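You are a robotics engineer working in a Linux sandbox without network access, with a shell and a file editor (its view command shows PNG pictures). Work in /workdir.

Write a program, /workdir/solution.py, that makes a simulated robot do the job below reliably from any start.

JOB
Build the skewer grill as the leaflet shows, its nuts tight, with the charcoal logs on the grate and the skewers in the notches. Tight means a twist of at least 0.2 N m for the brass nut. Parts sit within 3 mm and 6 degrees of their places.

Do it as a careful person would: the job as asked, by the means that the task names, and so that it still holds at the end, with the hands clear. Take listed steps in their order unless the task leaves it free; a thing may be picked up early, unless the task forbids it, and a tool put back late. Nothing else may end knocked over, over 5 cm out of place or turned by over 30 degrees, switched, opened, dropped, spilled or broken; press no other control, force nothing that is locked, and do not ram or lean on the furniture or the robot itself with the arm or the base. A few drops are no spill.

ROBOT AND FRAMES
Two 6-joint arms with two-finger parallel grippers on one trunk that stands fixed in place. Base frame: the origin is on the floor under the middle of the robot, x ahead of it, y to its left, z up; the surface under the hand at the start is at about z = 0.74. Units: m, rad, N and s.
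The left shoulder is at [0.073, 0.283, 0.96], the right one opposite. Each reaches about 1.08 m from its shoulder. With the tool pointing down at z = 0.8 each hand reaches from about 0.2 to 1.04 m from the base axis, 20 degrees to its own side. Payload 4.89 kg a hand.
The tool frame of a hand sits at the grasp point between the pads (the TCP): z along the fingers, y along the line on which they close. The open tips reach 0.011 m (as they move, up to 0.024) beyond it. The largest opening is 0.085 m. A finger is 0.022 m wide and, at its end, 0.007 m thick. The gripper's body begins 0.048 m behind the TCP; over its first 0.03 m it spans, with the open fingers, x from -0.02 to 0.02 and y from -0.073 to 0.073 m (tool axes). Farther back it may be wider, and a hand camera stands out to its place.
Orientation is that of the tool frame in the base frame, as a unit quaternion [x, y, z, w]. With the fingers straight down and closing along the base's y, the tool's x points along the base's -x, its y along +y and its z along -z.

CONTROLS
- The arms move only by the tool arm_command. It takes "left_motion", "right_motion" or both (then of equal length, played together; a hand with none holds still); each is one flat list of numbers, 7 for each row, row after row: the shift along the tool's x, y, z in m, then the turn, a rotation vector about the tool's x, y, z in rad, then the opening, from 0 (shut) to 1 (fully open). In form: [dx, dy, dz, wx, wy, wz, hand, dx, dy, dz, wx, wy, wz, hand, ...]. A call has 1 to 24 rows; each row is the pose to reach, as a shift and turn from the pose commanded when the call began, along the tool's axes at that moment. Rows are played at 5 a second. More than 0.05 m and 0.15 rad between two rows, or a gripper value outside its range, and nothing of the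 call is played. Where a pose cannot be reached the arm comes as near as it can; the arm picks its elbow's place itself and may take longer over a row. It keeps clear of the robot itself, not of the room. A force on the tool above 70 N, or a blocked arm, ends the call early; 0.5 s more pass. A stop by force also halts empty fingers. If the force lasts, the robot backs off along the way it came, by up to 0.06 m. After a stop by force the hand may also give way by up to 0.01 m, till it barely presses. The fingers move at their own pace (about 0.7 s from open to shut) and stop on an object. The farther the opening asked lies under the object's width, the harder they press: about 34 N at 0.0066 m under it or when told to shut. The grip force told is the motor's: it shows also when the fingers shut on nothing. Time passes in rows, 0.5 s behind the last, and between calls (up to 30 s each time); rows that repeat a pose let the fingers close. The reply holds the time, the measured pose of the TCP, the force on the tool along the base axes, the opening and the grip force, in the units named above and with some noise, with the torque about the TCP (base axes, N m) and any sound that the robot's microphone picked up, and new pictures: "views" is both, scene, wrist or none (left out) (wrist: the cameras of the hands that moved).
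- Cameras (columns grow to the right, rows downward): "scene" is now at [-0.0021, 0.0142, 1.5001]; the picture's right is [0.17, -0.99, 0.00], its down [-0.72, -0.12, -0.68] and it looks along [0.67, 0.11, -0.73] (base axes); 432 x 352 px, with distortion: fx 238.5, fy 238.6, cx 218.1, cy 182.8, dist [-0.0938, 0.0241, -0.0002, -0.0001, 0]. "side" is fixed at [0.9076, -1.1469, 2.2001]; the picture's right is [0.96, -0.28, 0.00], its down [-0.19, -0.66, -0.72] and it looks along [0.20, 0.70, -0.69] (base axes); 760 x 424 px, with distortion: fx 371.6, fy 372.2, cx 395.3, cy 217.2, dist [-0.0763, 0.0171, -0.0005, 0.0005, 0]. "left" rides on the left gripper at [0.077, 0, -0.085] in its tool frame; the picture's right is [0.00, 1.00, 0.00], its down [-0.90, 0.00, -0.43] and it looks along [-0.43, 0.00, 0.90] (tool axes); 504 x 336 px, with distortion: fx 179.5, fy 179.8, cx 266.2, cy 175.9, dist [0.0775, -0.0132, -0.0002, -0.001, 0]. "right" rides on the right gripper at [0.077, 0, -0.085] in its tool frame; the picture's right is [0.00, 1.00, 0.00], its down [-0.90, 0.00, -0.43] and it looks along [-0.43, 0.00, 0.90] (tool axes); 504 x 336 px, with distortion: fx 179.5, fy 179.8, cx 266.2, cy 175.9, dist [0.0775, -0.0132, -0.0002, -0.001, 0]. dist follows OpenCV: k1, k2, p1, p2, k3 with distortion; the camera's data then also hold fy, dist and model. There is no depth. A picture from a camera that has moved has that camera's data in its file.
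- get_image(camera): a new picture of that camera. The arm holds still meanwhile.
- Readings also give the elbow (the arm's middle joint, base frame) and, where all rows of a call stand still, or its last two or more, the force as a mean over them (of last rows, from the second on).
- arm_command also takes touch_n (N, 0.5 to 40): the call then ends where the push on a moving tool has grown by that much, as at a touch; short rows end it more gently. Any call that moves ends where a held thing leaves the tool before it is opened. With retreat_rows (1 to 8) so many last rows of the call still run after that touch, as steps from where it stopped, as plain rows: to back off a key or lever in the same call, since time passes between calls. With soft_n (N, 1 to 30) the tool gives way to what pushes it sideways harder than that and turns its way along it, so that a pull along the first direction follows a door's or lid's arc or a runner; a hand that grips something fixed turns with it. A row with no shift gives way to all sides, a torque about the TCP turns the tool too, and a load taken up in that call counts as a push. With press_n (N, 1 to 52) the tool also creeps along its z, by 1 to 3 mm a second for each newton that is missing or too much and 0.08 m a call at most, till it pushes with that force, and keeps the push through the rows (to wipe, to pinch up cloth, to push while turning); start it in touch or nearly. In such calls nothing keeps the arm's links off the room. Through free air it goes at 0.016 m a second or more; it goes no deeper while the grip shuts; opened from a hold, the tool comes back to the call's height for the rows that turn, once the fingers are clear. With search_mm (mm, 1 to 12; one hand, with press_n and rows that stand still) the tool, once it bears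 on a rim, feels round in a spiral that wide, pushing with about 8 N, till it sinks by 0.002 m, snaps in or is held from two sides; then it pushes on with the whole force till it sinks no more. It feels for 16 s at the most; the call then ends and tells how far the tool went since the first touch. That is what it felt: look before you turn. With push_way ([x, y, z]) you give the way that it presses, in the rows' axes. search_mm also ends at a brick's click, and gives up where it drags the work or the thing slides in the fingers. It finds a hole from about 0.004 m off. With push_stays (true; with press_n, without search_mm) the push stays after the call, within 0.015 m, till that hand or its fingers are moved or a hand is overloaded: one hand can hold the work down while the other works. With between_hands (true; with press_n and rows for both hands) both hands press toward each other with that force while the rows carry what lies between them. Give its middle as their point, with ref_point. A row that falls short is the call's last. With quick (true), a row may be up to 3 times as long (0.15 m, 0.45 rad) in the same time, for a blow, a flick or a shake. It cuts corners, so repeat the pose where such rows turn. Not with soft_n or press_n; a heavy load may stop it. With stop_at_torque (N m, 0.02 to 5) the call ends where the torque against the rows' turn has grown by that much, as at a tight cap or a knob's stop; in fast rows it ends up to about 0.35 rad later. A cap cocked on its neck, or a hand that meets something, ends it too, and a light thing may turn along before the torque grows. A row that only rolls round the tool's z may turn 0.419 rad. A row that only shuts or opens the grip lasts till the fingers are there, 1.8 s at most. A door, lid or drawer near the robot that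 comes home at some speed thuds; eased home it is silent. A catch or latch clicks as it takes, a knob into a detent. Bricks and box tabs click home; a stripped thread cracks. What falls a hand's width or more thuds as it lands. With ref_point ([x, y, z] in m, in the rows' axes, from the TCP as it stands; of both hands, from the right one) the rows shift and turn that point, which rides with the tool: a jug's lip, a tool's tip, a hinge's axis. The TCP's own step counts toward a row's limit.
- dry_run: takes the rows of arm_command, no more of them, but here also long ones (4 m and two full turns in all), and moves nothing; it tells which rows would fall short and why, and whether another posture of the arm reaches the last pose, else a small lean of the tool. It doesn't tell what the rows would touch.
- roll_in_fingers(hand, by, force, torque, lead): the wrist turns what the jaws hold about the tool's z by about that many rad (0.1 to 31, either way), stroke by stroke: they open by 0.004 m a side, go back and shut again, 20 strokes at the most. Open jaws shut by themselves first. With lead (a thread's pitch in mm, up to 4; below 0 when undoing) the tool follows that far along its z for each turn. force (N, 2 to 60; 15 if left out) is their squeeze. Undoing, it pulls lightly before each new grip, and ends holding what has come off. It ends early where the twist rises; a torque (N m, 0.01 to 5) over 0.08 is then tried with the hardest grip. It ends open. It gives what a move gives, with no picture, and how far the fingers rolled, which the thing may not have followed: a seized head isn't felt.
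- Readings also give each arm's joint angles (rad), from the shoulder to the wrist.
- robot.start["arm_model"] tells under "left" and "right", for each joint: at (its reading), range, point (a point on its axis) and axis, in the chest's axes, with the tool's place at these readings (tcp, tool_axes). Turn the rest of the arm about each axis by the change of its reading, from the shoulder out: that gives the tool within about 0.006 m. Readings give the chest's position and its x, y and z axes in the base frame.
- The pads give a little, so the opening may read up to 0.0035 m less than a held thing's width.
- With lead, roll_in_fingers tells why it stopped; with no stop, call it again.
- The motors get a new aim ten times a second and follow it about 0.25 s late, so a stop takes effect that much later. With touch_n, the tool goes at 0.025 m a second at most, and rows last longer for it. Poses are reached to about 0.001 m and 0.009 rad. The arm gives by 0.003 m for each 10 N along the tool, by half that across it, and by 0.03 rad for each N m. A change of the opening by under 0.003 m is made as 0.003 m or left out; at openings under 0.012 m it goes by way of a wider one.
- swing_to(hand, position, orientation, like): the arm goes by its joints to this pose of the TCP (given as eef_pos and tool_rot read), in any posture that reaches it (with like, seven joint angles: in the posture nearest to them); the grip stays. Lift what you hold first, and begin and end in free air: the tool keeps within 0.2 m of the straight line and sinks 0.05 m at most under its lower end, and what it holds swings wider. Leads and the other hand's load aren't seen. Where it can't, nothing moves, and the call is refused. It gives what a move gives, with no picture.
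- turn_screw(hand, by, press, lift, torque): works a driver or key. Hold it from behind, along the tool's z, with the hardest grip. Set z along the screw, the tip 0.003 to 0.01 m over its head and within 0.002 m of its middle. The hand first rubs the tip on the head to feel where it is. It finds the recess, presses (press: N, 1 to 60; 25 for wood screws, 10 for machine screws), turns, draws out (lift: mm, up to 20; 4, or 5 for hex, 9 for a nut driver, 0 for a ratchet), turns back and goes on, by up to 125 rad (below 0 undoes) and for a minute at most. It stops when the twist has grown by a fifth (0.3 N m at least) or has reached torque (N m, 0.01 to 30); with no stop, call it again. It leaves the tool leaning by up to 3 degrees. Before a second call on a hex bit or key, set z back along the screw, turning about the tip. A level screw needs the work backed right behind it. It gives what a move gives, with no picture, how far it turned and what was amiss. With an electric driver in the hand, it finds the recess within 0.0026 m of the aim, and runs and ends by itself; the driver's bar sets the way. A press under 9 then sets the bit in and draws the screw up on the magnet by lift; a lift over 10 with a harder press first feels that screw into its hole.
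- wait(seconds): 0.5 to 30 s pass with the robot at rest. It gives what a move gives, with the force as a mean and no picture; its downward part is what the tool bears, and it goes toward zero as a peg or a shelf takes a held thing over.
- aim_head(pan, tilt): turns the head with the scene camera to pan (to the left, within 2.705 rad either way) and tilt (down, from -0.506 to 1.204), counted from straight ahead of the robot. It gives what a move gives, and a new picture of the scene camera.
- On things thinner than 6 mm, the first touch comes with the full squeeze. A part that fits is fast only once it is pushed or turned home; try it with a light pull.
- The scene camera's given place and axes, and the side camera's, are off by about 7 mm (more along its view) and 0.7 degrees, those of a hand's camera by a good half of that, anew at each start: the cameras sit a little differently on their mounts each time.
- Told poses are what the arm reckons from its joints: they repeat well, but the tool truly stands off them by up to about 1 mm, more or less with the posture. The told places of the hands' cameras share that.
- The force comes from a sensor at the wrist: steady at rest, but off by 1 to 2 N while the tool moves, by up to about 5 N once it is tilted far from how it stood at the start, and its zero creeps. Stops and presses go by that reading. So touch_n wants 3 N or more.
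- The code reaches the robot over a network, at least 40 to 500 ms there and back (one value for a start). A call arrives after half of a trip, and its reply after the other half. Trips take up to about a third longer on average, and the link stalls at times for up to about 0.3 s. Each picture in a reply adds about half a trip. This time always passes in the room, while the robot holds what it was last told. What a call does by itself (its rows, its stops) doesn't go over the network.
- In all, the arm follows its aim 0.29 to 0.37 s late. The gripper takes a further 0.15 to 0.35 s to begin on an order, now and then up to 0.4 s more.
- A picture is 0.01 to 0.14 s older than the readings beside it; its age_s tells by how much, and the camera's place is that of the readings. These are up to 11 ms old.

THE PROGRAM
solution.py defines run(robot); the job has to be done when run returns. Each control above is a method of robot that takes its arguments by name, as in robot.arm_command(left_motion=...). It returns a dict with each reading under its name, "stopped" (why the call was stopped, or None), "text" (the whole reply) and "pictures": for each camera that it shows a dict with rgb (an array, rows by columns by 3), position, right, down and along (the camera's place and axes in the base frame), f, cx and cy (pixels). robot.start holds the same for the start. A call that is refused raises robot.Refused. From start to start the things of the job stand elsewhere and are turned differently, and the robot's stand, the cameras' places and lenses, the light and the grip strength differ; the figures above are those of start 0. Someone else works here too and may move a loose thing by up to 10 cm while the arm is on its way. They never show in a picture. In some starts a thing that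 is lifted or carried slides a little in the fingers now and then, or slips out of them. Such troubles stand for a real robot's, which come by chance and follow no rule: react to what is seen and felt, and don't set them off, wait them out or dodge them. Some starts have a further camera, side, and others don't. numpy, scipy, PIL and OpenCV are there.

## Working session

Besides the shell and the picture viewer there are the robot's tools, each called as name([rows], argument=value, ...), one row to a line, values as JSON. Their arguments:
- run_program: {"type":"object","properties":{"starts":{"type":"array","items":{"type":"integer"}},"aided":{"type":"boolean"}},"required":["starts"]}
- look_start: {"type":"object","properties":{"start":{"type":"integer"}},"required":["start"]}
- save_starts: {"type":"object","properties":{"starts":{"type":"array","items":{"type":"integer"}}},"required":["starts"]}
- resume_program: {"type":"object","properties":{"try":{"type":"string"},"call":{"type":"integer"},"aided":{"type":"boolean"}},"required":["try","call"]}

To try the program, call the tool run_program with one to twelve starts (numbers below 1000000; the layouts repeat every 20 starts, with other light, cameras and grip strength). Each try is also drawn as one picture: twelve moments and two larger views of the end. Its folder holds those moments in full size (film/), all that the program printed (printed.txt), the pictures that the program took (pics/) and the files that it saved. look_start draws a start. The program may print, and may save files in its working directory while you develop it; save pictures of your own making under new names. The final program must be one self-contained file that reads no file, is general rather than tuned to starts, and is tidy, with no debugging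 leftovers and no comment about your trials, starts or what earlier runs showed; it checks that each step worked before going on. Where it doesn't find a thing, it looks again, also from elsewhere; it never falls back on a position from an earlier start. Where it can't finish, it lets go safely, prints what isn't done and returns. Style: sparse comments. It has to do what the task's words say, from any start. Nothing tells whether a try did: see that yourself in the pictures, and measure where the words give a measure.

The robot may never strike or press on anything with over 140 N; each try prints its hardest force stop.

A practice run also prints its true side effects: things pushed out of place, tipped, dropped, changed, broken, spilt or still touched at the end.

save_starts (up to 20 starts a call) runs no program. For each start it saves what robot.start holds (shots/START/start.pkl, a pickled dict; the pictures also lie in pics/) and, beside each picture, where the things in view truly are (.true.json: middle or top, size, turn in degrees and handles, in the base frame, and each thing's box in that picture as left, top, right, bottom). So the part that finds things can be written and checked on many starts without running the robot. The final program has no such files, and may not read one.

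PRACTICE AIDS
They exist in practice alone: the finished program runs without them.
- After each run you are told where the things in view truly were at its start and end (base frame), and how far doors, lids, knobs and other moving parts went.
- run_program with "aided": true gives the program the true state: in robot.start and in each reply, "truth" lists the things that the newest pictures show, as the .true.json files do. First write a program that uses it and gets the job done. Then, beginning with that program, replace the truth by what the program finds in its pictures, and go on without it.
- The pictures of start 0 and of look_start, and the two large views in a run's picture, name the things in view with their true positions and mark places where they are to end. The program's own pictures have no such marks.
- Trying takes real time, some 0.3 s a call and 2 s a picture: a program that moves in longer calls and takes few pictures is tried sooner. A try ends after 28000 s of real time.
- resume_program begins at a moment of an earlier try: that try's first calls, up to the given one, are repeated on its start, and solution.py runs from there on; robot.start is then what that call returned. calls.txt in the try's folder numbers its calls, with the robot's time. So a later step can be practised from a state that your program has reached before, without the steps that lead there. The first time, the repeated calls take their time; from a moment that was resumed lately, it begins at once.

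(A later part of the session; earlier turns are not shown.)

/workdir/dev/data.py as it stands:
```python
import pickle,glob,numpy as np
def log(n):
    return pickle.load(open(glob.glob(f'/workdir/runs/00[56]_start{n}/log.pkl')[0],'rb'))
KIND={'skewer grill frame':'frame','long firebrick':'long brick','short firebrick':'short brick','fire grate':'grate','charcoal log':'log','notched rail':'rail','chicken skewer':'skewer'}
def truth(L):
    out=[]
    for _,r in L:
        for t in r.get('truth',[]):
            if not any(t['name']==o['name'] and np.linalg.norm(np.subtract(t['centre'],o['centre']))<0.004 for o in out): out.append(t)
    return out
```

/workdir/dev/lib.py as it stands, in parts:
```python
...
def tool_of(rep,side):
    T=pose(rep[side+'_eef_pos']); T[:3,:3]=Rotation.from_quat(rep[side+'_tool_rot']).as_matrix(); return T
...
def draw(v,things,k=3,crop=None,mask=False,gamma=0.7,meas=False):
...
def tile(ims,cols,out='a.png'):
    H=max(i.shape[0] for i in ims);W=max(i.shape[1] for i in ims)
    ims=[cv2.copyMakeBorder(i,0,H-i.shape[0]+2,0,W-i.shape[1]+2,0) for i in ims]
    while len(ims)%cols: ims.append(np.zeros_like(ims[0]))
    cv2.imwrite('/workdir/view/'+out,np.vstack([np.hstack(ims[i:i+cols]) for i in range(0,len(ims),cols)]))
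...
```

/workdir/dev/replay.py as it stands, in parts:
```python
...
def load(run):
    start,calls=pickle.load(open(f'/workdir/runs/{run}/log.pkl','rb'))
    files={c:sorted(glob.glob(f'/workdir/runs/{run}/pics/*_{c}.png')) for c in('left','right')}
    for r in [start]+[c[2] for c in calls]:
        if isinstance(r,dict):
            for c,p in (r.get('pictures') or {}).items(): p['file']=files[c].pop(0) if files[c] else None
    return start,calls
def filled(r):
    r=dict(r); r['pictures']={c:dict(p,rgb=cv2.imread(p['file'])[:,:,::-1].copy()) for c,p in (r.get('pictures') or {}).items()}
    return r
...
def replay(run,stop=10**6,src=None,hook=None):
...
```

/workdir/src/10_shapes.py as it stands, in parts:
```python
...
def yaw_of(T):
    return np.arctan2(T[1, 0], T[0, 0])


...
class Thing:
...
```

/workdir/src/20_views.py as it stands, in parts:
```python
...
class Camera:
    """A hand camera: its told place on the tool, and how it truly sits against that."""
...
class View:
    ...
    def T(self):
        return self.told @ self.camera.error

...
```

```bash
cd /workdir && cut -c1-160 runs/009_start1/notes.txt | grep "choose\|TROUBLE\|UNPLACED\|  in \|screw\|shift\|TEXT\|NUT\|pull" | head -70; echo; cut -c1-160 runs/009_start14/notes.txt | grep "choose\|TROUBLE\|UNPLACED\|  in \|screw\|shift\|TEXT\|NUT\|pull" | head -70; tail -20 runs/009_start14/notes.txt | cut -c1-200
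```

```text
22 shift long brick upright [693.2 281.8 740.0] to [600.0 -220.0 740.0] 0.685 left lean 15
38 shift nut upright [704.7 -2.2 740.0] to [690.0 -160.0 740.0] 0.96 right lean 15
52 pull [0.0 30.0 0.0] left
57   pulled None [10.2 0.6 1.4]
62 choose grate [742.5 -74.0] (0, 0) 0.645 left lean 0 gcost 0 open 85.2 roll 0
75   in row 6 (left hand): TOUCH [-0.1 0.0 0.7 -0.0 1.9 4.0] [0.5 -0.6 -2.1]
80 choose log [707.3 516.9] (0, 0) 0.18 left lean 0 gcost 0 open 62 roll 0
91   in row 4 (left hand): TOUCH [-0.4 -0.7 0.6 0.0 2.7 4.3] [0.6 0.5 0.9]
93 choose log [784.2 487.2] (70.5, 0) 0.188 left lean 0 gcost 0 open 62 roll 0
103   in None [0.5 -0.1 0.4 0.0 0.7 0.7] [-1.2 0.9 5.4]
105 choose log [972.3 498.4] (-70.5, 0) 1.97 left lean 0 gcost 0 open 62 roll -0.05
118   in row 4 (left hand): TOUCH [-0.0 0.3 1.2 -1.3 -0.4 -0.6] [-0.2 0.6 1.2]
123 choose long brick [592.9 460.2] (63.4, -58.0) 0.225 left lean 0 gcost 0 open 48 roll 0
134   in row 16 (left hand): TOUCH [-0.1 -0.5 0.6 -1.5 -4.0 -0.1] [0.4 0.1 -0.7]
136 choose long brick [600.5 -220.0] (-63.4, 58.0) 0.288 left lean 0 gcost 0 open 48 roll 0
146   in row 16 (left hand): TOUCH [7.5 0.0 3.3 -4.4 83.3 1.8] [-0.4 0.4 -1.0]
148 UNPLACED ('long brick', (-63.4, 58.0, 29.0, 0))
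148 choose long brick [724.7 84.1] (63.4, 58.0) 0.383 left lean 0 gcost 0 open 38 roll 0
162   in row 4 (left hand): TOUCH [-1.0 -0.7 59.2 -3.3 -2.4 -4.0] [0.9 -1.9 0.3]
168   in row 4 (left hand): TOUCH [0.1 0.2 60.0 -1.4 -7.3 5.1] [0.3 0.2 -1.8]
171   in row 4 (left hand): TOUCH [1.6 -0.4 60.0 -3.3 -2.6 -4.1] [0.1 0.6 -1.3]
177   in row 16 (left hand): TOUCH [4.5 0.1 4.3 -2.3 -101.1 2.3] [0.3 0.0 -0.7]
179 UNPLACED ('long brick', (63.4, 58.0, 29.0, 0))
179 choose long brick [724.7 209.8] (63.4, 58.0) 0.148 left lean 0 gcost 0 open 48 roll 0
193   in row 16 (left hand): TOUCH [-5.0 0.3 2.6 1.3 73.1 -0.6] [0.6 0.3 0.6]
195 UNPLACED ('long brick', (63.4, 58.0, 29.0, 0))
195 choose long brick [723.9 198.6] (63.4, 58.0) 0.147 left lean 0 gcost 0 open 48 roll 0
208   in row 16 (left hand): TOUCH [-1.1 -0.7 0.3 1.3 0.1 9.2] [0.5 0.4 -0.7]
210 choose long brick [856.1 375.7] (-63.4, 58.0) 0.237 left lean 0 gcost 0 open 48 roll 0
223   in row 16 (left hand): TOUCH [4.1 -0.8 1.2 2.6 97.8 7.4] [0.5 0.8 0.6]
225 UNPLACED ('long brick', (-63.4, 58.0, 29.0, 0))
225 choose long brick [724.6 78.1] (-63.4, 58.0) 0.398 left lean 0 gcost 0 open 38 roll 0
238   in row 16 (left hand): TOUCH [-8.2 -0.4 -1.7 -2.7 -48.8 1.7] [0.6 0.4 -1.1]
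240 UNPLACED ('long brick', (-63.4, 58.0, 29.0, 0))
240 choose long brick [723.9 70.9] (-63.4, 58.0) 0.131 left lean 0 gcost 0 open 48 roll 0
251   in row 16 (left hand): TOUCH [5.7 -0.3 2.5 -0.3 65.5 1.4] [0.4 0.1 1.3]
253 choose long brick [962.3 372.8] (-63.4, -58.0) 1.36 left lean 0 gcost 0 open 48 roll 0
266   in row 4 (left hand): TOUCH [-0.1 -0.2 59.8 -1.3 3.5 0.6] [0.9 0.6 -0.3]
269   in row 16 (left hand): TOUCH [6.2 -0.1 2.7 0.0 86.6 -1.0] [0.9 0.7 1.8]
271 UNPLACED ('long brick', (-63.4, -58.0, 29.0, 0))
271 choose long brick [839.2 79.7] (-63.4, -58.0) 0.68 left lean 0 gcost 0 open 48 roll 0
285   in row 16 (left hand): TOUCH [5.4 -0.1 1.8 2.9 -85.3 3.0] [0.7 -0.1 1.6]
287 UNPLACED ('long brick', (-63.4, -58.0, 29.0, 0))
287 choose long brick [839.4 83.0] (-63.4, -58.0) 0.827 left lean 0 gcost 0 open 48 roll 0
301   in row 16 (left hand): TOUCH [-5.7 0.2 3.8 -0.0 88.0 -1.3] [0.8 0.5 0.2]
303 UNPLACED ('long brick', (-63.4, -58.0, 29.0, 0))
303 choose long brick [839.2 71.5] (-63.4, -58.0) 0.65 left lean 0 gcost 0 open 48 roll 0
310 TROUBLE the frame is not where it was [839.2 74.6 921.2]
320 choose long brick [599.9 -190.6] (-63.4, -58.0) 0.56 left lean 0 gcost 0 open 48 roll 0
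333   in row 16 (left hand): TOUCH [0.4 0.2 0.3 2.9 -4.1 1.7] [0.5 0.2 0.4]
338 choose short brick [701.8 399.7] (135.2, 0) 0.0584 left lean 0 gcost 0 open 48 roll 0
348   in row 16 (left hand): TOUCH [-1.0 0.2 -0.4 -1.9 -1.0 -6.5] [1.0 0.0 1.4]
350 choose short brick [732.6 615.2] (-135.2, 0) 0.216 left lean 0 gcost 0 open 48 roll 0
358 TROUBLE the frame is not where it was [783.1 5.4 894.5]
368 choose short brick [600.5 -159.3] (-135.2, 0) 0.319 left lean 0 gcost 0 open 48 roll 0
380   in None [-6.3 -1.3 -3.5 -5.4 9.8 -4.9] [1.1 0.2 5.0]
385 choose rail [638.8 140.3] (0, 58.0) 0.144 left lean 0 gcost 0 open 34 roll 0
398   in row 7 (left hand): TOUCH [0.9 0.4 1.2 4.2 3.6 1.5] [0.5 -0.6 -0.8]
400 choose rail [586.7 157.2] (0, -58.0) 0.194 left lean 0 gcost 0 open 34 roll 0
407 TROUBLE the frame is not where it was [839.7 187.5 894.0]
418 choose rail [630.3 169.9] (0, -58.0) 0.42 left lean 0 gcost 0 open 34 roll 0
425 TROUBLE the frame is not where it was [840.6 94.9 892.4]
436 choose rail [599.4 199.4] (0, -58.0) 0.19 left lean 0 gcost 0 open 34 roll 0
443 TROUBLE the frame is not where it was [839.6 186.8 892.1]
454 choose rail [599.6 229.8] (0, -58.0) 0.197 left lean 0 gcost 0 open 34 roll 0
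462 TROUBLE the frame is not where it was [840.3 187.4 892.7]
473 choose rail [599.4 230.5] (0, -58.0) 0.424 left lean 0 gcost 0 open 34 roll 0
480 TROUBLE the frame is not where it was [840.7 93.8 892.9]
487 UNPLACED ('log', (70.5, 0, 47.0, 0))
490 choose log [781.8 211.1] (70.5, 0) 4.68 left lean 0 gcost 2 open 39 roll 0

23 choose grate [803.5 -123.1] (0, 0) 3.83 right lean 0 gcost 0 open 65 roll 0.05
36   in row 5 (right hand): TOUCH [0.4 0.3 1.8 -3.2 -1.9 -5.4] [0.1 -0.3 -1.3]
42 choose log [730.3 431.6] (70.5, 0) 0.364 left lean 0 gcost 0 open 52 roll 0
53   in row 4 (left hand): TOUCH [0.1 -0.2 0.7 4.3 3.4 1.5] [-0.4 -0.5 0.7]
55 choose log [845.9 484.3] (0, 0) 0.622 left lean 0 gcost 0.343 open 52 roll 0
57 TROUBLE the log is not where it was [854.5 492.3 806.3]
61 choose log [786.0 472.2] (0, 0) 0.205 left lean 0 gcost 0 open 62 roll 0
72   in row 4 (left hand): TOUCH [-0.1 -0.2 2.2 1.3 -0.8 7.9] [-0.1 0.1 -0.3]
74 choose log [889.5 407.9] (-70.5, 0) 2.51 left lean -15 gcost 1.34 open 44 roll 0
87   in row 4 (left hand): TOUCH [0.8 -0.8 0.1 3.8 2.1 0.6] [0.2 0.1 0.8]
92 choose long brick [818.4 336.2] (-63.4, 58.0) 0.132 left lean 0 gcost 0 open 48 roll 0
105   in None [6.2 -0.4 1.2 -2.9 129.7 6.2] [-1.1 0.8 3.5]
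107 UNPLACED ('long brick', (-63.4, 58.0, 29.0, 0))
107 choose long brick [751.9 31.7] (63.4, 58.0) 0.388 left lean 0 gcost 0 open 48 roll 0
119   in row 16 (left hand): TOUCH [0.1 -0.3 0.5 2.7 5.4 -0.2] [-0.1 -0.5 0.6]
121 choose long brick [771.7 582.5] (-63.4, 58.0) 0.278 left lean 0 gcost 0 open 48 roll 0
135   in row 16 (left hand): TOUCH [-5.2 0.4 1.5 1.0 -102.1 -4.1] [-0.2 -0.2 0.7]
137 UNPLACED ('long brick', (-63.4, 58.0, 29.0, 0))
137 choose long brick [751.8 27.9] (-63.4, 58.0) 0.53 left lean 0 gcost 0 open 48 roll 0
147   in row 8 (left hand): TOUCH [-1.4 1.0 37.3 0.8 81.2 3.2] [0.6 0.4 -4.4]
153   in None [7.4 0.0 -2.8 2.3 29.2 -10.1] [-0.8 0.9 3.6]
155 choose long brick [621.2 343.2] (-63.4, -58.0) 1.11 left lean 0 gcost 0 open 48 roll 0
166   in row 16 (left hand): TOUCH [3.3 -0.1 0.4 -1.4 107.4 5.1] [-0.2 -0.5 0.1]
168 UNPLACED ('long brick', (-63.4, -58.0, 29.0, 0))
168 choose long brick [867.8 25.8] (63.4, -58.0) 1.17 left lean 0 gcost 0 open 48 roll 0
181   in None [3.5 0.2 0.8 -2.1 -67.1 1.4] [-0.6 -1.6 3.8]
183 choose long brick [961.2 445.9] (-63.4, -58.0) 2.07 left lean 0 gcost 0 open 48 roll 0
197   in None [3.9 0.2 0.6 -0.1 105.2 2.7] [-0.5 0.1 2.9]
199 UNPLACED ('long brick', (-63.4, -58.0, 29.0, 0))
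199 choose long brick [867.7 27.1] (-63.4, -58.0) 2.04 left lean 15 gcost 1 open 48 roll 0
210   in None [-0.3 0.2 -1.7 -0.7 4.7 -2.9] [0.0 -2.6 2.2]
215 choose short brick [648.2 529.4] (135.2, 0) 0.128 left lean 0 gcost 0 open 48 roll 0
222 TEXT row 4 (left hand): the held thing left the tool; the commanded pose is now the measured one
222 TROUBLE the short brick has slipped out of the fingers [649.1 529.8 931.3]
225 choose short brick [732.9 303.4] (135.2, 0) 0.16 left lean 0 gcost 0 open 48 roll 0
237   in row 16 (left hand): TOUCH [-1.0 0.7 -0.5 2.1 5.9 -3.0] [-0.1 0.0 0.4]
239 shift short brick on its side [679.4 548.0 740.0] to [630.0 359.0 784.5] 1.08 left lean 45
254 Traceback (most recent call last):
  File "solution.py", line 1373, in run
    try: _run(Logged(robot))
         ~~~~^^^^^^^^^^^^^^^
  File "solution.py", line 1334, in run
    job.build()
    ~~~~~~~~~^^
  File "solution.py", line 1316, in build
    self.fetch(kind)
    ~~~~~~~~~~^^^^^^
  File "solution.py", line 1117, in fetch
    takes = {part: list(self.ways_to_take(part)) for part in parts}
                        ~~~~~~~~~~~~~~~~~^^^^^^
  File "solution.py", line 1049, in ways_to_take
    gap, opening = max((min(hand_gap(tool, min(STROKE, grasp.width + spare), others), spare / 2, 0.01),
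                   ~~~^^^^^^^^^^^^^^^^^^^^^^^^^^^^^^^^^^^^^^^^^^^^^^^^^^^^^^^^^^^^^^^^^^^^^^^^^^^^^^^^^
                        min(STROKE, grasp.width + spare)) for spare in spares)
                        ^^^^^^^^^^^^^^^^^^^^^^^^^^^^^^^^^^^^^^^^^^^^^^^^^^^^^^
ValueError: max() iterable argument is empty
```

```bash
cd /workdir/dev && export OMP_NUM_THREADS=1 OPENBLAS_NUM_THREADS=1 && cat > snap.py <<'E'
"""Replays a run once and stores, for every call with a picture, the believed state just before the picture was processed and after."""
import sys,pickle,numpy as np
import replay as RP
def snaps(run):
    out={}
    def hook(G):
        rd=G['Arm'].read
        def read(s,reply):
            n=len(G['CALLS'])
            job=G.get('_job')
            if job is not None and n-1 in out and 'after' not in out[n-1]: out[n-1]['after']=state(job)
            try: rd(s,reply)
            finally:
                if job is not None: out.setdefault(n,{})['before']=state(job)
        G['Arm'].read=read
        b=G['Job'].build
        def build(s): G['_job']=s; b(s)
        G['Job'].build=build
    def state(job):
        f=lambda t:(t.kind,t.T.copy(),t.rest)
        return dict(fixtures={k:f(t) for k,t in job.fixtures.items()},loose=[f(t) for t in job.loose],placed={k:f(t) for k,t in job.placed.items()},
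            held={a.side:(f(a.held),a.hold.copy()) for a in job.arms if a.held},cams={a.side:(a.camera.mount,a.camera.error.copy(),a.camera.blue) for a in job.arms},table=job.table,
            points_to=job.points_to,active=job.active.side)
    RP.replay(run,hook=hook)
    pickle.dump(out,open(f'/workdir/runs/{run}/snaps.pkl','wb'))
for r in sys.argv[1:]: snaps(r)
E
cat >> lib.py <<'E'
class Snap:
    """State at call n of a run (needs snap.py): .view .things .frame .held .placed .loose"""
    _c={}
    def __init__(s,run,n,when='before',side=None):
        if run not in s._c: s._c[run]=(RP.load(run)[1],pickle.load(open(f'/workdir/runs/{run}/snaps.pkl','rb')))
        calls,snaps=s._c[run]; st=snaps[n].get(when) or snaps[n]['before']; s.st=st
        r=s.reply=RP.filled(calls[n-1][2]); s.cams={}
        for k,(m,e,b) in st['cams'].items(): s.cams[k]=Camera(m); s.cams[k].error=e; s.cams[k].blue=b
        s.views=[View(s.cams[k],r['pictures'][k],tool_of(r,k),r[k+'_opening']) for k in('left','right') if k in r['pictures']]
        s.view=s.views[0] if s.views else None
        s.fixtures={k:Thing(*t) for k,t in st['fixtures'].items()}; s.frame=s.fixtures.get('frame')
        s.loose=[Thing(*t) for t in st['loose']]; s.placed={k:Thing(*t) for k,t in st['placed'].items()}
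        s.held=next((Thing(*t) for t,h in st['held'].values()),None)
        s.things=[*s.fixtures.values(),*s.loose,*s.placed.values()]+[s.held]*(s.held is not None)
def raw(v,k=2,crop=None,gamma=0.7): return draw(v,[],k,crop,gamma=gamma)
E
time (python3 snap.py 009_start0 009_start3 & python3 snap.py 009_start1 009_start14; wait)
```

```text
Stopped: a long brick cannot be found.
Not in place: 1 x long brick, 2 x short brick, 2 x rail, 4 x nut, 4 x skewer.
The grill is built.
Not in place: 1 x log, 1 x rail, 4 x nut, 4 x skewer.
tring>", line 1117, in fetch
  File "<string>", line 1049, in ways_to_take
ValueError: max() iterable argument is empty

real	4m12.011s
user	7m47.112s
sys	0m0.:00s
```

```bash
cd /workdir/dev && export OMP_NUM_THREADS=1 OPENBLAS_NUM_THREADS=1 && cat > v1.py <<'E'
from lib import *
ims=[]
for run,n,w in [('009_start0',113,'before'),('009_start0',115,'after'),('009_start1',407,'before'),('009_start1',358,'before')]:
    s=Snap(run,n,w); ims.append(draw(s.view,s.things,k=2,crop=(80,0,460,300)))
tile(ims,2)
E
python3 v1.py
```

```text
(no output)
```

View /workdir/view/a.png

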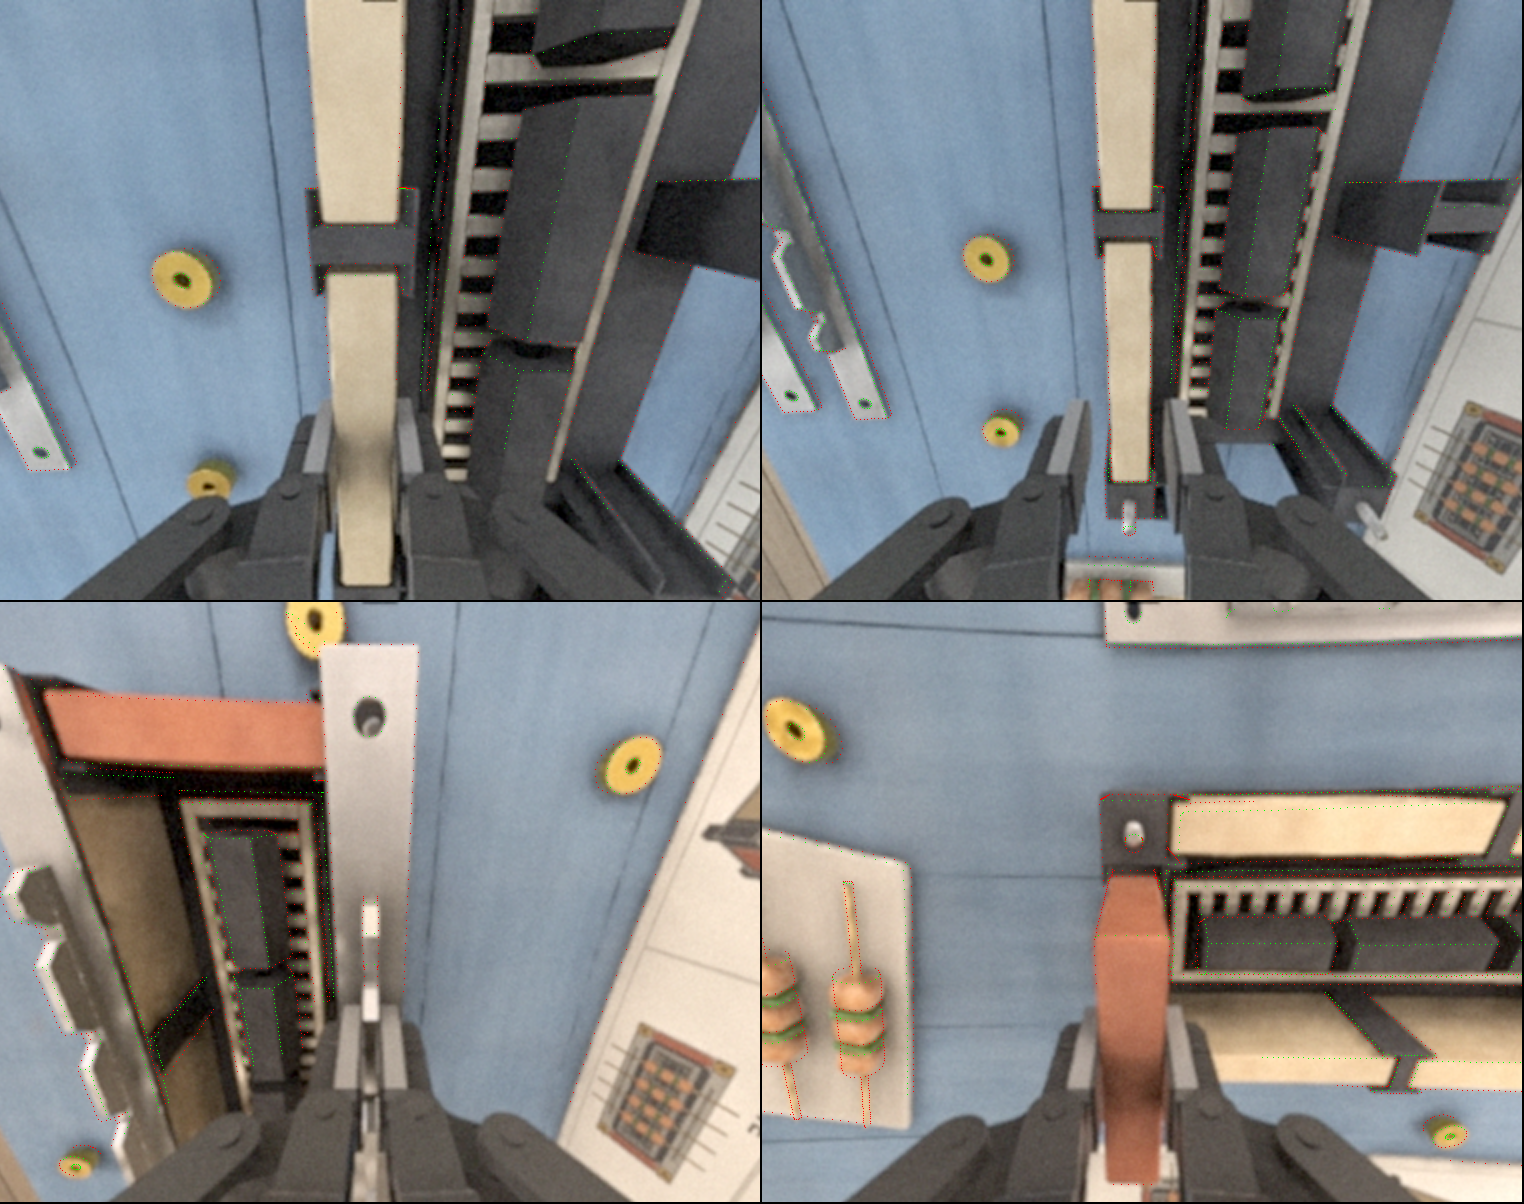

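```bash
cd /workdir/dev && export OMP_NUM_THREADS=1 OPENBLAS_NUM_THREADS=1 && cat > v2.py <<'E'
from lib import *
for run in ('009_start0','009_start1','009_start3','009_start14'):
    s=Snap(run,22)
    print(run,[(t.T[:2,3].round(3).tolist(),round(np.degrees(yaw_of(t.T)))) for t in s.loose if t.kind=='log'])
ims=[]
calls=RP.load('009_start3')[1]
for n in (595,596,597,594,593):
    r=calls[n-1][2]; print(n,list(r.get('pictures',{})))
for run,n,w in [('009_start3',594,'before'),('009_start3',595,'before'),('009_start3',308,'before'),('009_start0',85,'before')]:
    s=Snap(run,n,w); ims.append(draw(s.view,[],k=2,crop=(80,0,460,300)))
tile(ims,2)
E
python3 v2.py; cd ..; grep "  held" runs/009_start3/notes.txt | awk '{gsub(/[\[\]]/,""); if (($3*$3+$5*$5>4)||($7*$7>400)) print}' | cut -c1-120 | head -50; grep -h "log" shots/20/pics/000_scene.true.json | head; python3 -c "
import json;d=json.load(open('/workdir/shots/20/pics/000_scene.true.json'));print([t for t in (d if isinstance(d,list) else d.get('things',d)) if 'log' in str(t)])"
```

```text
009_start0 [([0.696, 0.473], 90), ([0.934, 0.337], 112), ([0.753, 0.471], 103)]
009_start1 [([0.707, 0.517], 97), ([0.972, 0.498], 92), ([0.784, 0.487], 88)]
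009_start3 [([0.663, 0.364], 88), ([0.786, 0.316], 66), ([0.545, 0.409], 82)]
009_start14 [([0.73, 0.433], 76), ([0.848, 0.483], 59), ([0.786, 0.473], 90)]
595 ['left']
596 ['left']
597 []
594 ['left']
593 ['left']
94   held 2.6 0.2 3.9 -0.0 123.3 -4.6 0.886 F 0.4 -0.4 1.2 open 32.3
109   held 0.9 0.1 -1.2 -0.1 82.1 -3.0 0.936 F -0.1 0.4 0.7 open 32.3
111   held -0.1 -0.1 2.8 -0.1 306.4 -1.3 0.857 F -0.1 1.4 0.3 open 32.3
112   held -1.3 0.1 1.6 -0.0 14.1 2.6 0.935 F -1.3 1.4 8.9 open 32.3
115   held -1.7 -0.0 2.7 -0.0 22.0 -0.6 0.8 F -0.3 0.2 2.0 open 32.3
119   held -2.3 -0.1 -0.1 0.0 0.5 0.7 0.773 F -0.7 0.0 1.8 open 32.3
124   held -0.2 -0.0 -3.6 0.0 17.4 -0.5 1 F -0.1 -0.1 2.8 open 32.3
140   held 8.8 -0.0 -0.2 -0.1 41.6 -2.4 0.701 F -0.3 0.4 1.7 open 17.9
149   held -7.8 0.4 -0.5 -0.4 -30.7 -2.4 0.935 F -0.1 0.7 -0.1 open 17.9
153   held -5.6 -0.1 2.0 0.0 -56.2 0.5 0.765 F 0.0 0.2 -0.3 open 17.9
165   held 3.7 0.1 4.1 -0.1 131.5 -0.4 0.833 F -0.6 -0.5 1.6 open 17.9
174   held -1.1 0.3 -5.4 -0.3 -121.9 0.9 0.884 F 0.5 0.5 -1.0 open 17.9
179   held 2.7 -0.0 0.7 0.0 -40.9 0.1 1 F -0.4 0.6 2.9 open 17.9
203   held 9.1 -0.0 2.4 0.0 -118.9 1.4 0.545 F -0.6 0.8 5.0 open 17.9
211   held -1.3 0.2 6.6 -0.0 -56.4 -3.3 0.707 F -0.1 0.0 -1.1 open 17.9
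212   held -8.3 0.2 -6.0 -0.8 164.2 7.9 1 F -0.2 0.4 0.0 open 17.9
272   held 4.6 0.1 2.5 -0.1 119.5 0.5 0.833 F -0.6 0.3 2.5 open 17.9
281   held -1.6 0.2 -3.7 -0.3 -114.7 0.5 0.944 F -0.5 -0.1 -0.2 open 17.9
316   held 0.5 0.2 -7.1 -0.2 -8.0 0.8 1 F 0.2 0.4 0.7 open 17.9
455   held -2.6 0.5 -4.8 -0.0 184.2 -5.5 0.611 F -1.8 1.7 0.3 open 3.4
460   held -1.3 -0.3 4.3 0.0 24.4 2.2 0.645 F -2.4 0.5 2.1 open 3
463   held -1.9 -0.3 5.5 0.1 79.2 1.7 0.705 F -3.5 0.2 1.9 open 3
475   held -3.4 0.1 -10.1 0.0 178.4 -3.6 0.641 F -1.4 1.2 -0.3 open 3
477   held -0.3 0.4 7.4 -0.0 30.7 0.1 0.698 F -2.3 1.0 0.8 open 3
487   held -3.9 -0.0 -7.7 -0.0 212.4 -0.4 0.685 F -1.9 1.0 -0.4 open 3.4
502   held 1.3 -0.0 -11.8 0.0 -97.7 2.7 0.667 F -1.9 1.1 0.0 open 3.4
558   held 0.9 0.1 -11.7 -0.0 -57.6 -2.5 0.72 F 1.1 -1.1 0.9 open 3.4
573   held -3.6 -0.2 -11.1 -0.0 90.6 1.9 0.684 F 0.7 -0.5 0.5 open 3
585   held 1.5 -0.2 -3.1 0.5 -159.0 -7.4 0.742 F 0.2 -0.8 0.7 open 3.4
{"time_s": 0.0, "things": [{"name": "skewer grill frame", "centre": [0.811, 0.079, 0.793], "size": [0.295, 0.141, 0.106], "yaw": 90.0, "tilt": 0, "foot_top_z": [0.74, 0.846], "box": [161, 183, 221, 237]}, {"name": "long firebrick", "centre": [0.542, 0.346, 0.77], "size": [0.116, 0.018, 0.06], "yaw": 80.0, "tilt": 0, "foot_top_z": [0.74, 0.8], "box": [108, 191, 114, 212]}, {"name": "long firebrick", "centre": [0.602, 0.462, 0.77], "size": [0.116, 0.018, 0.06], "yaw": 91.0, "tilt": 0, "foot_top_z": [0.74, 0.8], "box": [112, 180, 122, 200]}, {"name": "long firebrick", "centre": [0.664, 0.363, 0.77], "size": [0.116, 0.018, 0.06], "yaw": 67.0, "tilt": 0, "foot_top_z": [0.74, 0.8], "box": [132, 185, 139, 206]}, {"name": "long firebrick", "centre": [0.828, 0.353, 0.77], "size": [0.116, 0.018, 0.06], "yaw": -136.0, "tilt": 0, "foot_top_z":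 [0.74, 0.8], "box": [162, 180, 176, 196]}, {"name": "short firebrick", "centre": [0.543, 0.581, 0.77], "size": [0.089, 0.018, 0.06], "yaw": 92.0, "tilt": 0, "foot_top_z": [0.74, 0.8], "box": [95, 176, 103, 193]}, {"name": "short firebrick", "centre": [0.786, 0.584, 0.77], "size": [0.089, 0.018, 0.06], "yaw": 78.0, "tilt": 0, "foot_top_z": [0.74, 0.8]}, {"name": "fire grate", "centre": [0.689, -0.155, 0.749], "size": [0.225, 0.058, 0.018], "yaw": -3.0, "tilt": 0, "foot_top_z": [0.74, 0.758], "box": [153, 237, 216, 261]}, {"name": "charcoal log", "centre": [0.696, 0.473, 0.754], "size": [0.028, 0.032, 0.06], "yaw": 90.0, "tilt": 90, "foot_top_z": [0.74, 0.768], "box": [131, 185, 140, 193]}, {"name": "charcoal log", "centre": [0.753, 0.471, 0.754], "size": [0.028, 0.032, 0.06], "yaw": -32.0, "tilt": 90, "foot_top_z": [0.74, 0.768], "box": [141, 185, 152, 192]}, {"name": "charcoal log", "centre": [0.934, 0.337, 0.754], "size": [0.028, 0.032, 0.06], "yaw": -35.0, "tilt": 90, "foot_top_z": [0.74, 0.768], "box": [193, 188, 197, 195]}, {"name": "notched rail", "centre": [0.516, 0.091, 0.751], "size": [0.296, 0.022, 0.022], "yaw": -88.0, "tilt": 0, "foot_top_z": [0.74, 0.762], "box": [108, 216, 136, 249]}, {"name": "notched rail", "centre": [0.565, 0.084, 0.751], "size": [0.296, 0.022, 0.022], "yaw": -89.0, "tilt": 0, "foot_top_z": [0.74, 0.762], "box": [120, 215, 148, 247]}, {"name": "chicken skewer", "centre": [0.734, -0.244, 0.759], "size": [0.023, 0.023, 0.2], "yaw": -93.0, "tilt": 90, "foot_top_z": [0.748, 0.771], "box": [180, 248, 233, 261]}, {"name": "chicken skewer", "centre": [0.731, -0.295, 0.759], "size": [0.023, 0.023, 0.2], "yaw": -92.0, "tilt": 90, "foot_top_z": [0.748, 0.771], "box": [185, 255, 238, 269]}, {"name": "chicken skewer", "centre": [0.728, -0.346, 0.759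], "size": [0.023, 0.023, 0.2], "yaw": -95.0, "tilt": 90, "foot_top_z": [0.748, 0.771], "box": [190, 263, 247, 275]}]}
[{'name': 'charcoal log', 'centre': [0.696, 0.473, 0.754], 'size': [0.028, 0.032, 0.06], 'yaw': 90.0, 'tilt': 90, 'foot_top_z': [0.74, 0.768], 'box': [131, 185, 140, 193]}, {'name': 'charcoal log', 'centre': [0.753, 0.471, 0.754], 'size': [0.028, 0.032, 0.06], 'yaw': -32.0, 'tilt': 90, 'foot_top_z': [0.74, 0.768], 'box': [141, 185, 152, 192]}, {'name': 'charcoal log', 'centre': [0.934, 0.337, 0.754], 'size': [0.028, 0.032, 0.06], 'yaw': -35.0, 'tilt': 90, 'foot_top_z': [0.74, 0.768], 'box': [193, 188, 197, 195]}]
```

View /workdir/view/a.png

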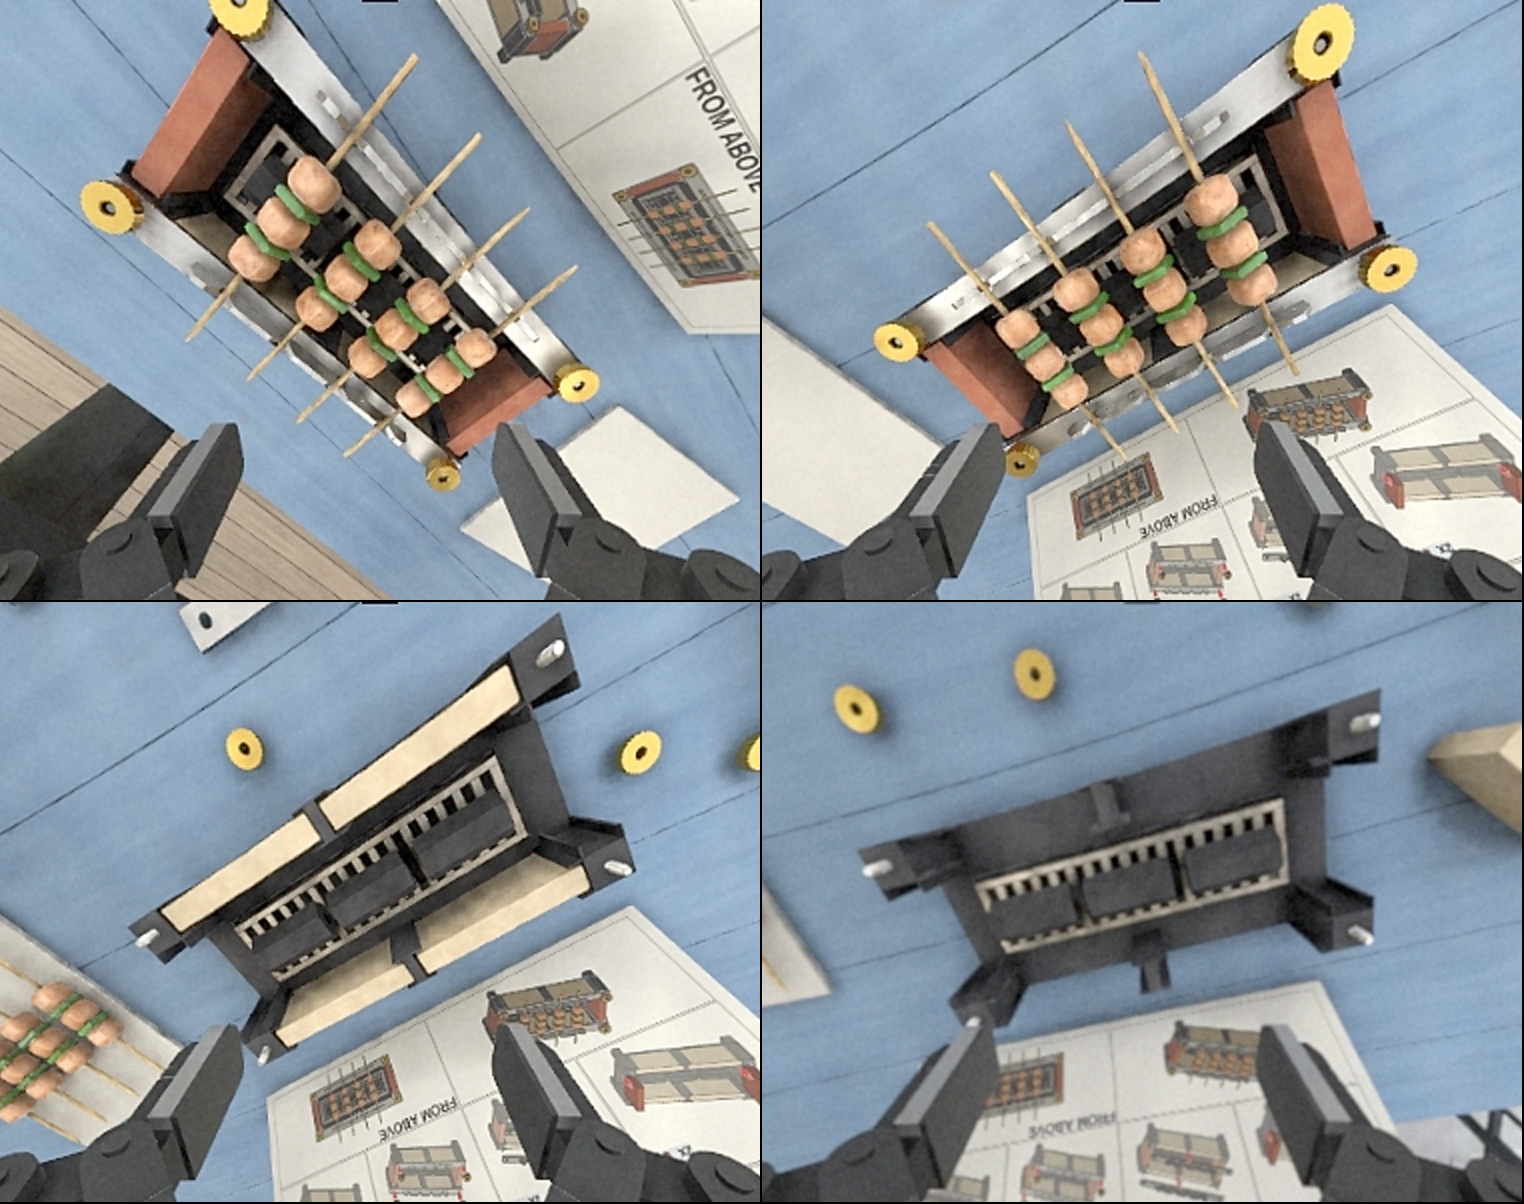

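```bash
cd /workdir/dev && export OMP_NUM_THREADS=1 OPENBLAS_NUM_THREADS=1 && sed -n '/^449 choose/,/^513 choose/p' ../runs/009_start3/notes.txt | grep -v "stays\|confirmed" | cut -c1-130 | head -100; cat > v2.py <<'E'
from lib import *
ims=[]
run='009_start3'
for n in (452,454,455,456,457,460):
    s=Snap(run,n,'after')
    if s.view: ims.append(draw(s.view,[s.held] if s.held else [],k=2,crop=(150,0,400,280)))
s=Snap(run,594); ims.append(cv2.resize(s.view.rgb[10:250,150:400,::-1],None,fx=2.3,fy=2.3,interpolation=cv2.INTER_CUBIC))
tile(ims,3)
E
python3 v2.py
```

```text
449 choose skewer [672.4 -432.3] (-69, 0) 0.716 right lean 0 gcost 0 open 34 roll 0
450   part [1.0 1.1 0.0 0.0 0.0 4.9] 0.68
451   part [-0.9 0.4 -0.0 0.0 0.0 -17.9] 0.711
453   part [-0.4 -0.1 -0.0 0.0 0.0 6.6] 0.609
454   shut 3.4 [-1.8 1.8 1.0] [-0.1 0.4 -0.3 2.0 0.2 2.1]
455   held [-2.6 0.5 -4.8 -0.0 184.2 -5.5] 0.611 F [-1.8 1.7 0.3] open 3.4
456   held [0.2 -0.2 -0.1 0.0 -0.1 5.2] 0.627 F [-2.6 0.5 1.4] open 3.4
456   frame [1.7 0.4 -0.2 0.0 0.0 -9.5] 0.486
457   held [0.1 -0.1 0.0 0.0 -0.2 4.6] 0.635 F [-2.5 0.9 1.1] open 3.4
457   frame [-0.2 -0.1 0.1 0.0 0.0 -2.5] 0.632
459   off [-0.1 0.4 12.8 0.0 1.0 -0.8] (0, 0, 0)
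460   held [-1.3 -0.3 4.3 0.0 24.4 2.2] 0.645 F [-2.4 0.5 2.1] open 3
460   in None [-1.5 -0.9 4.2 0.0 27.3 5.7] [-2.4 0.5 2.1]
461   held [0.0 0.2 0.0 -0.0 0.0 1.7] 0.645 F [-3.0 1.0 0.2] open 3
461   frame [-0.0 0.8 -0.0 -0.0 -0.0 8.5] 0.489
462   off [0.3 0.1 13.5 -0.0 3.7 2.0] (0, 0, 0)
463   held [-1.9 -0.3 5.5 0.1 79.2 1.7] 0.705 F [-3.5 0.2 1.9] open 3
463   in None [-2.3 -1.2 5.9 -0.0 88.8 5.6] [-3.5 0.2 1.9]
464   held [0.1 -0.3 -0.0 0.0 0.1 -5.2] 0.59 F [-4.0 -1.3 -0.1] open 3
464   frame [-1.8 -0.7 -0.2 0.0 -0.0 3.8] 0.669
466   off [1.4 0.0 13.2 0.0 1.9 -4.1] (1.2, 0, 0)
467   held [-0.1 0.1 0.1 -0.0 -0.2 1.7] 0.598 F [-2.3 0.3 2.6] open 3
467   in None [0.9 0.5 -0.1 0.0 1.9 1.3] [-2.3 0.3 2.6]
469   frame [1.8 0.6 0.2 0.0 0.0 -8.6] 0.548
469   sits skewer (-69, 0) [0.6 -1.1 -0.2 0.0 2.4 13.0] 0.659
469 choose skewer [660.4 -382.5] (-23, 0) 0.728 right lean 0 gcost 0 open 34 roll 0
470   part [0.7 0.6 0.0 0.0 -0.0 2.9] 0.72
471   part [-0.4 0.6 -0.0 0.0 0.0 -11.2] 0.681
473   part [-0.1 0.3 -0.0 -0.0 0.0 9.0] 0.635
474   shut 3 [-2.1 1.5 1.0] [-0.3 -0.3 0.2 -3.7 -2.5 6.8]
475   held [-3.4 0.1 -10.1 0.0 178.4 -3.6] 0.641 F [-1.4 1.2 -0.3] open 3
476   held [-0.1 -0.1 0.0 0.0 -0.1 3.2] 0.602 F [-2.2 1.3 2.2] open 3
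476   frame [-1.4 -2.0 0.3 -0.0 -0.0 5.0] 0.701
477   held [-0.3 0.4 7.4 -0.0 30.7 0.1] 0.698 F [-2.3 1.0 0.8] open 3
477   frame [-0.1 0.3 -0.3 -0.0 0.0 1.3] 0.628
478   off [0.1 -0.2 13.1 0.0 -1.4 -0.9] (0, 0, 0)
479   held [-1.0 0.2 -0.0 -0.0 0.2 -3.4] 0.659 F [-2.5 1.3 2.2] open 3
479   in None [-0.3 0.3 -0.7 -0.0 5.1 -3.1] [-2.5 1.3 2.2]
481   frame [-0.2 0.0 0.0 0.0 -0.0 -0.4] 0.536
481   sits skewer (-23, 0) [0.3 0.4 -0.4 -0.0 5.5 2.1] 0.675
481 choose skewer [683.4 -481.7] (23, 0) 0.748 right lean 0 gcost 0 open 34 roll 0
482   part [0.9 1.1 -0.0 -0.0 -0.0 6.6] 0.775
483   part [-0.3 -0.2 -0.0 0.0 0.0 -11.6] 0.705
485   part [-0.3 -0.1 -0.0 0.0 0.0 3.8] 0.628
486   shut 3.4 [-1.9 1.8 0.8] [-0.6 -0.8 -0.2 -2.6 5.8 3.9]
487   held [-3.9 -0.0 -7.7 -0.0 212.4 -0.4] 0.685 F [-1.9 1.0 -0.4] open 3.4
488   held [0.0 0.3 -0.0 -0.0 0.3 -5.7] 0.638 F [-3.0 0.6 0.7] open 3.4
488   frame [0.4 0.3 0.1 -0.0 0.0 -1.0] 0.672
489   held [0.1 0.1 0.0 -0.0 0.2 1.8] 0.669 F [-3.2 1.3 0.7] open 3.4
489   frame [0.1 -0.2 -0.1 -0.0 -0.0 -1.1] 0.535
493   off [-0.1 -0.4 12.8 -0.0 0.9 -1.4] (0, 0, 0)
494   held [-0.4 0.7 0.0 -0.0 -0.0 0.5] 0.585 F [-2.7 1.0 1.7] open 3
494   in None [-0.9 1.1 -0.3 0.0 0.2 6.2] [-2.7 1.0 1.7]
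496   frame [-0.2 -0.4 0.1 0.0 0.0 3.2] 0.573
496   sits skewer (23, 0) [-1.2 1.3 0.3 0.0 -0.5 1.7] 0.699
496 choose skewer [648.8 -332.5] (69, 0) 0.788 right lean 0 gcost 0 open 34 roll 0
497   part [0.7 1.0 -0.0 0.0 0.0 2.0] 0.812
498   part [-0.2 -0.3 -0.0 0.0 0.0 -5.8] 0.705
500   part [-0.4 0.2 -0.0 -0.0 0.0 8.5] 0.583
501   shut 3.4 [-1.7 1.0 0.8] [-0.8 -0.7 -0.1 -4.7 5.5 10.7]
502   held [1.3 -0.0 -11.8 0.0 -97.7 2.7] 0.667 F [-1.9 1.1 0.0] open 3.4
503   held [0.2 0.4 0.0 -0.0 -0.2 -3.0] 0.683 F [-1.6 1.7 0.2] open 3.4
503   frame [-0.2 0.3 0.0 0.0 0.0 -1.1] 0.432
503 TROUBLE the frame is not where it was [728.7 56.0 892.7]
505   laid [-0.0 -0.7 -8.5 0.3 4.2 2.5]
510   sits skewer (-69, 0) [-2.5 -2.0 -3.6 0.0 56.2 -44.0] 0.897
510 UNPLACED ('skewer', (-69, 0, 91.0, 1.5707963267948966))
510   sits skewer (-23, 0) [-0.8 -0.3 -0.5 -0.0 6.2 -7.9] 0.736
510   sits skewer (23, 0) [-2.7 0.8 0.8 0.0 4.0 0.8] 0.715
510 UNPLACED ('skewer', (23, 0, 91.0, 1.5707963267948966))
513   sits skewer (-23, 0) [-1.1 -0.1 0.7 -0.0 6.8 -0.4] 0.7
513 choose skewer [657.7 -90.9] (-69, 0) 1.89 left lean -15 gcost 1 open 34 roll 0
```

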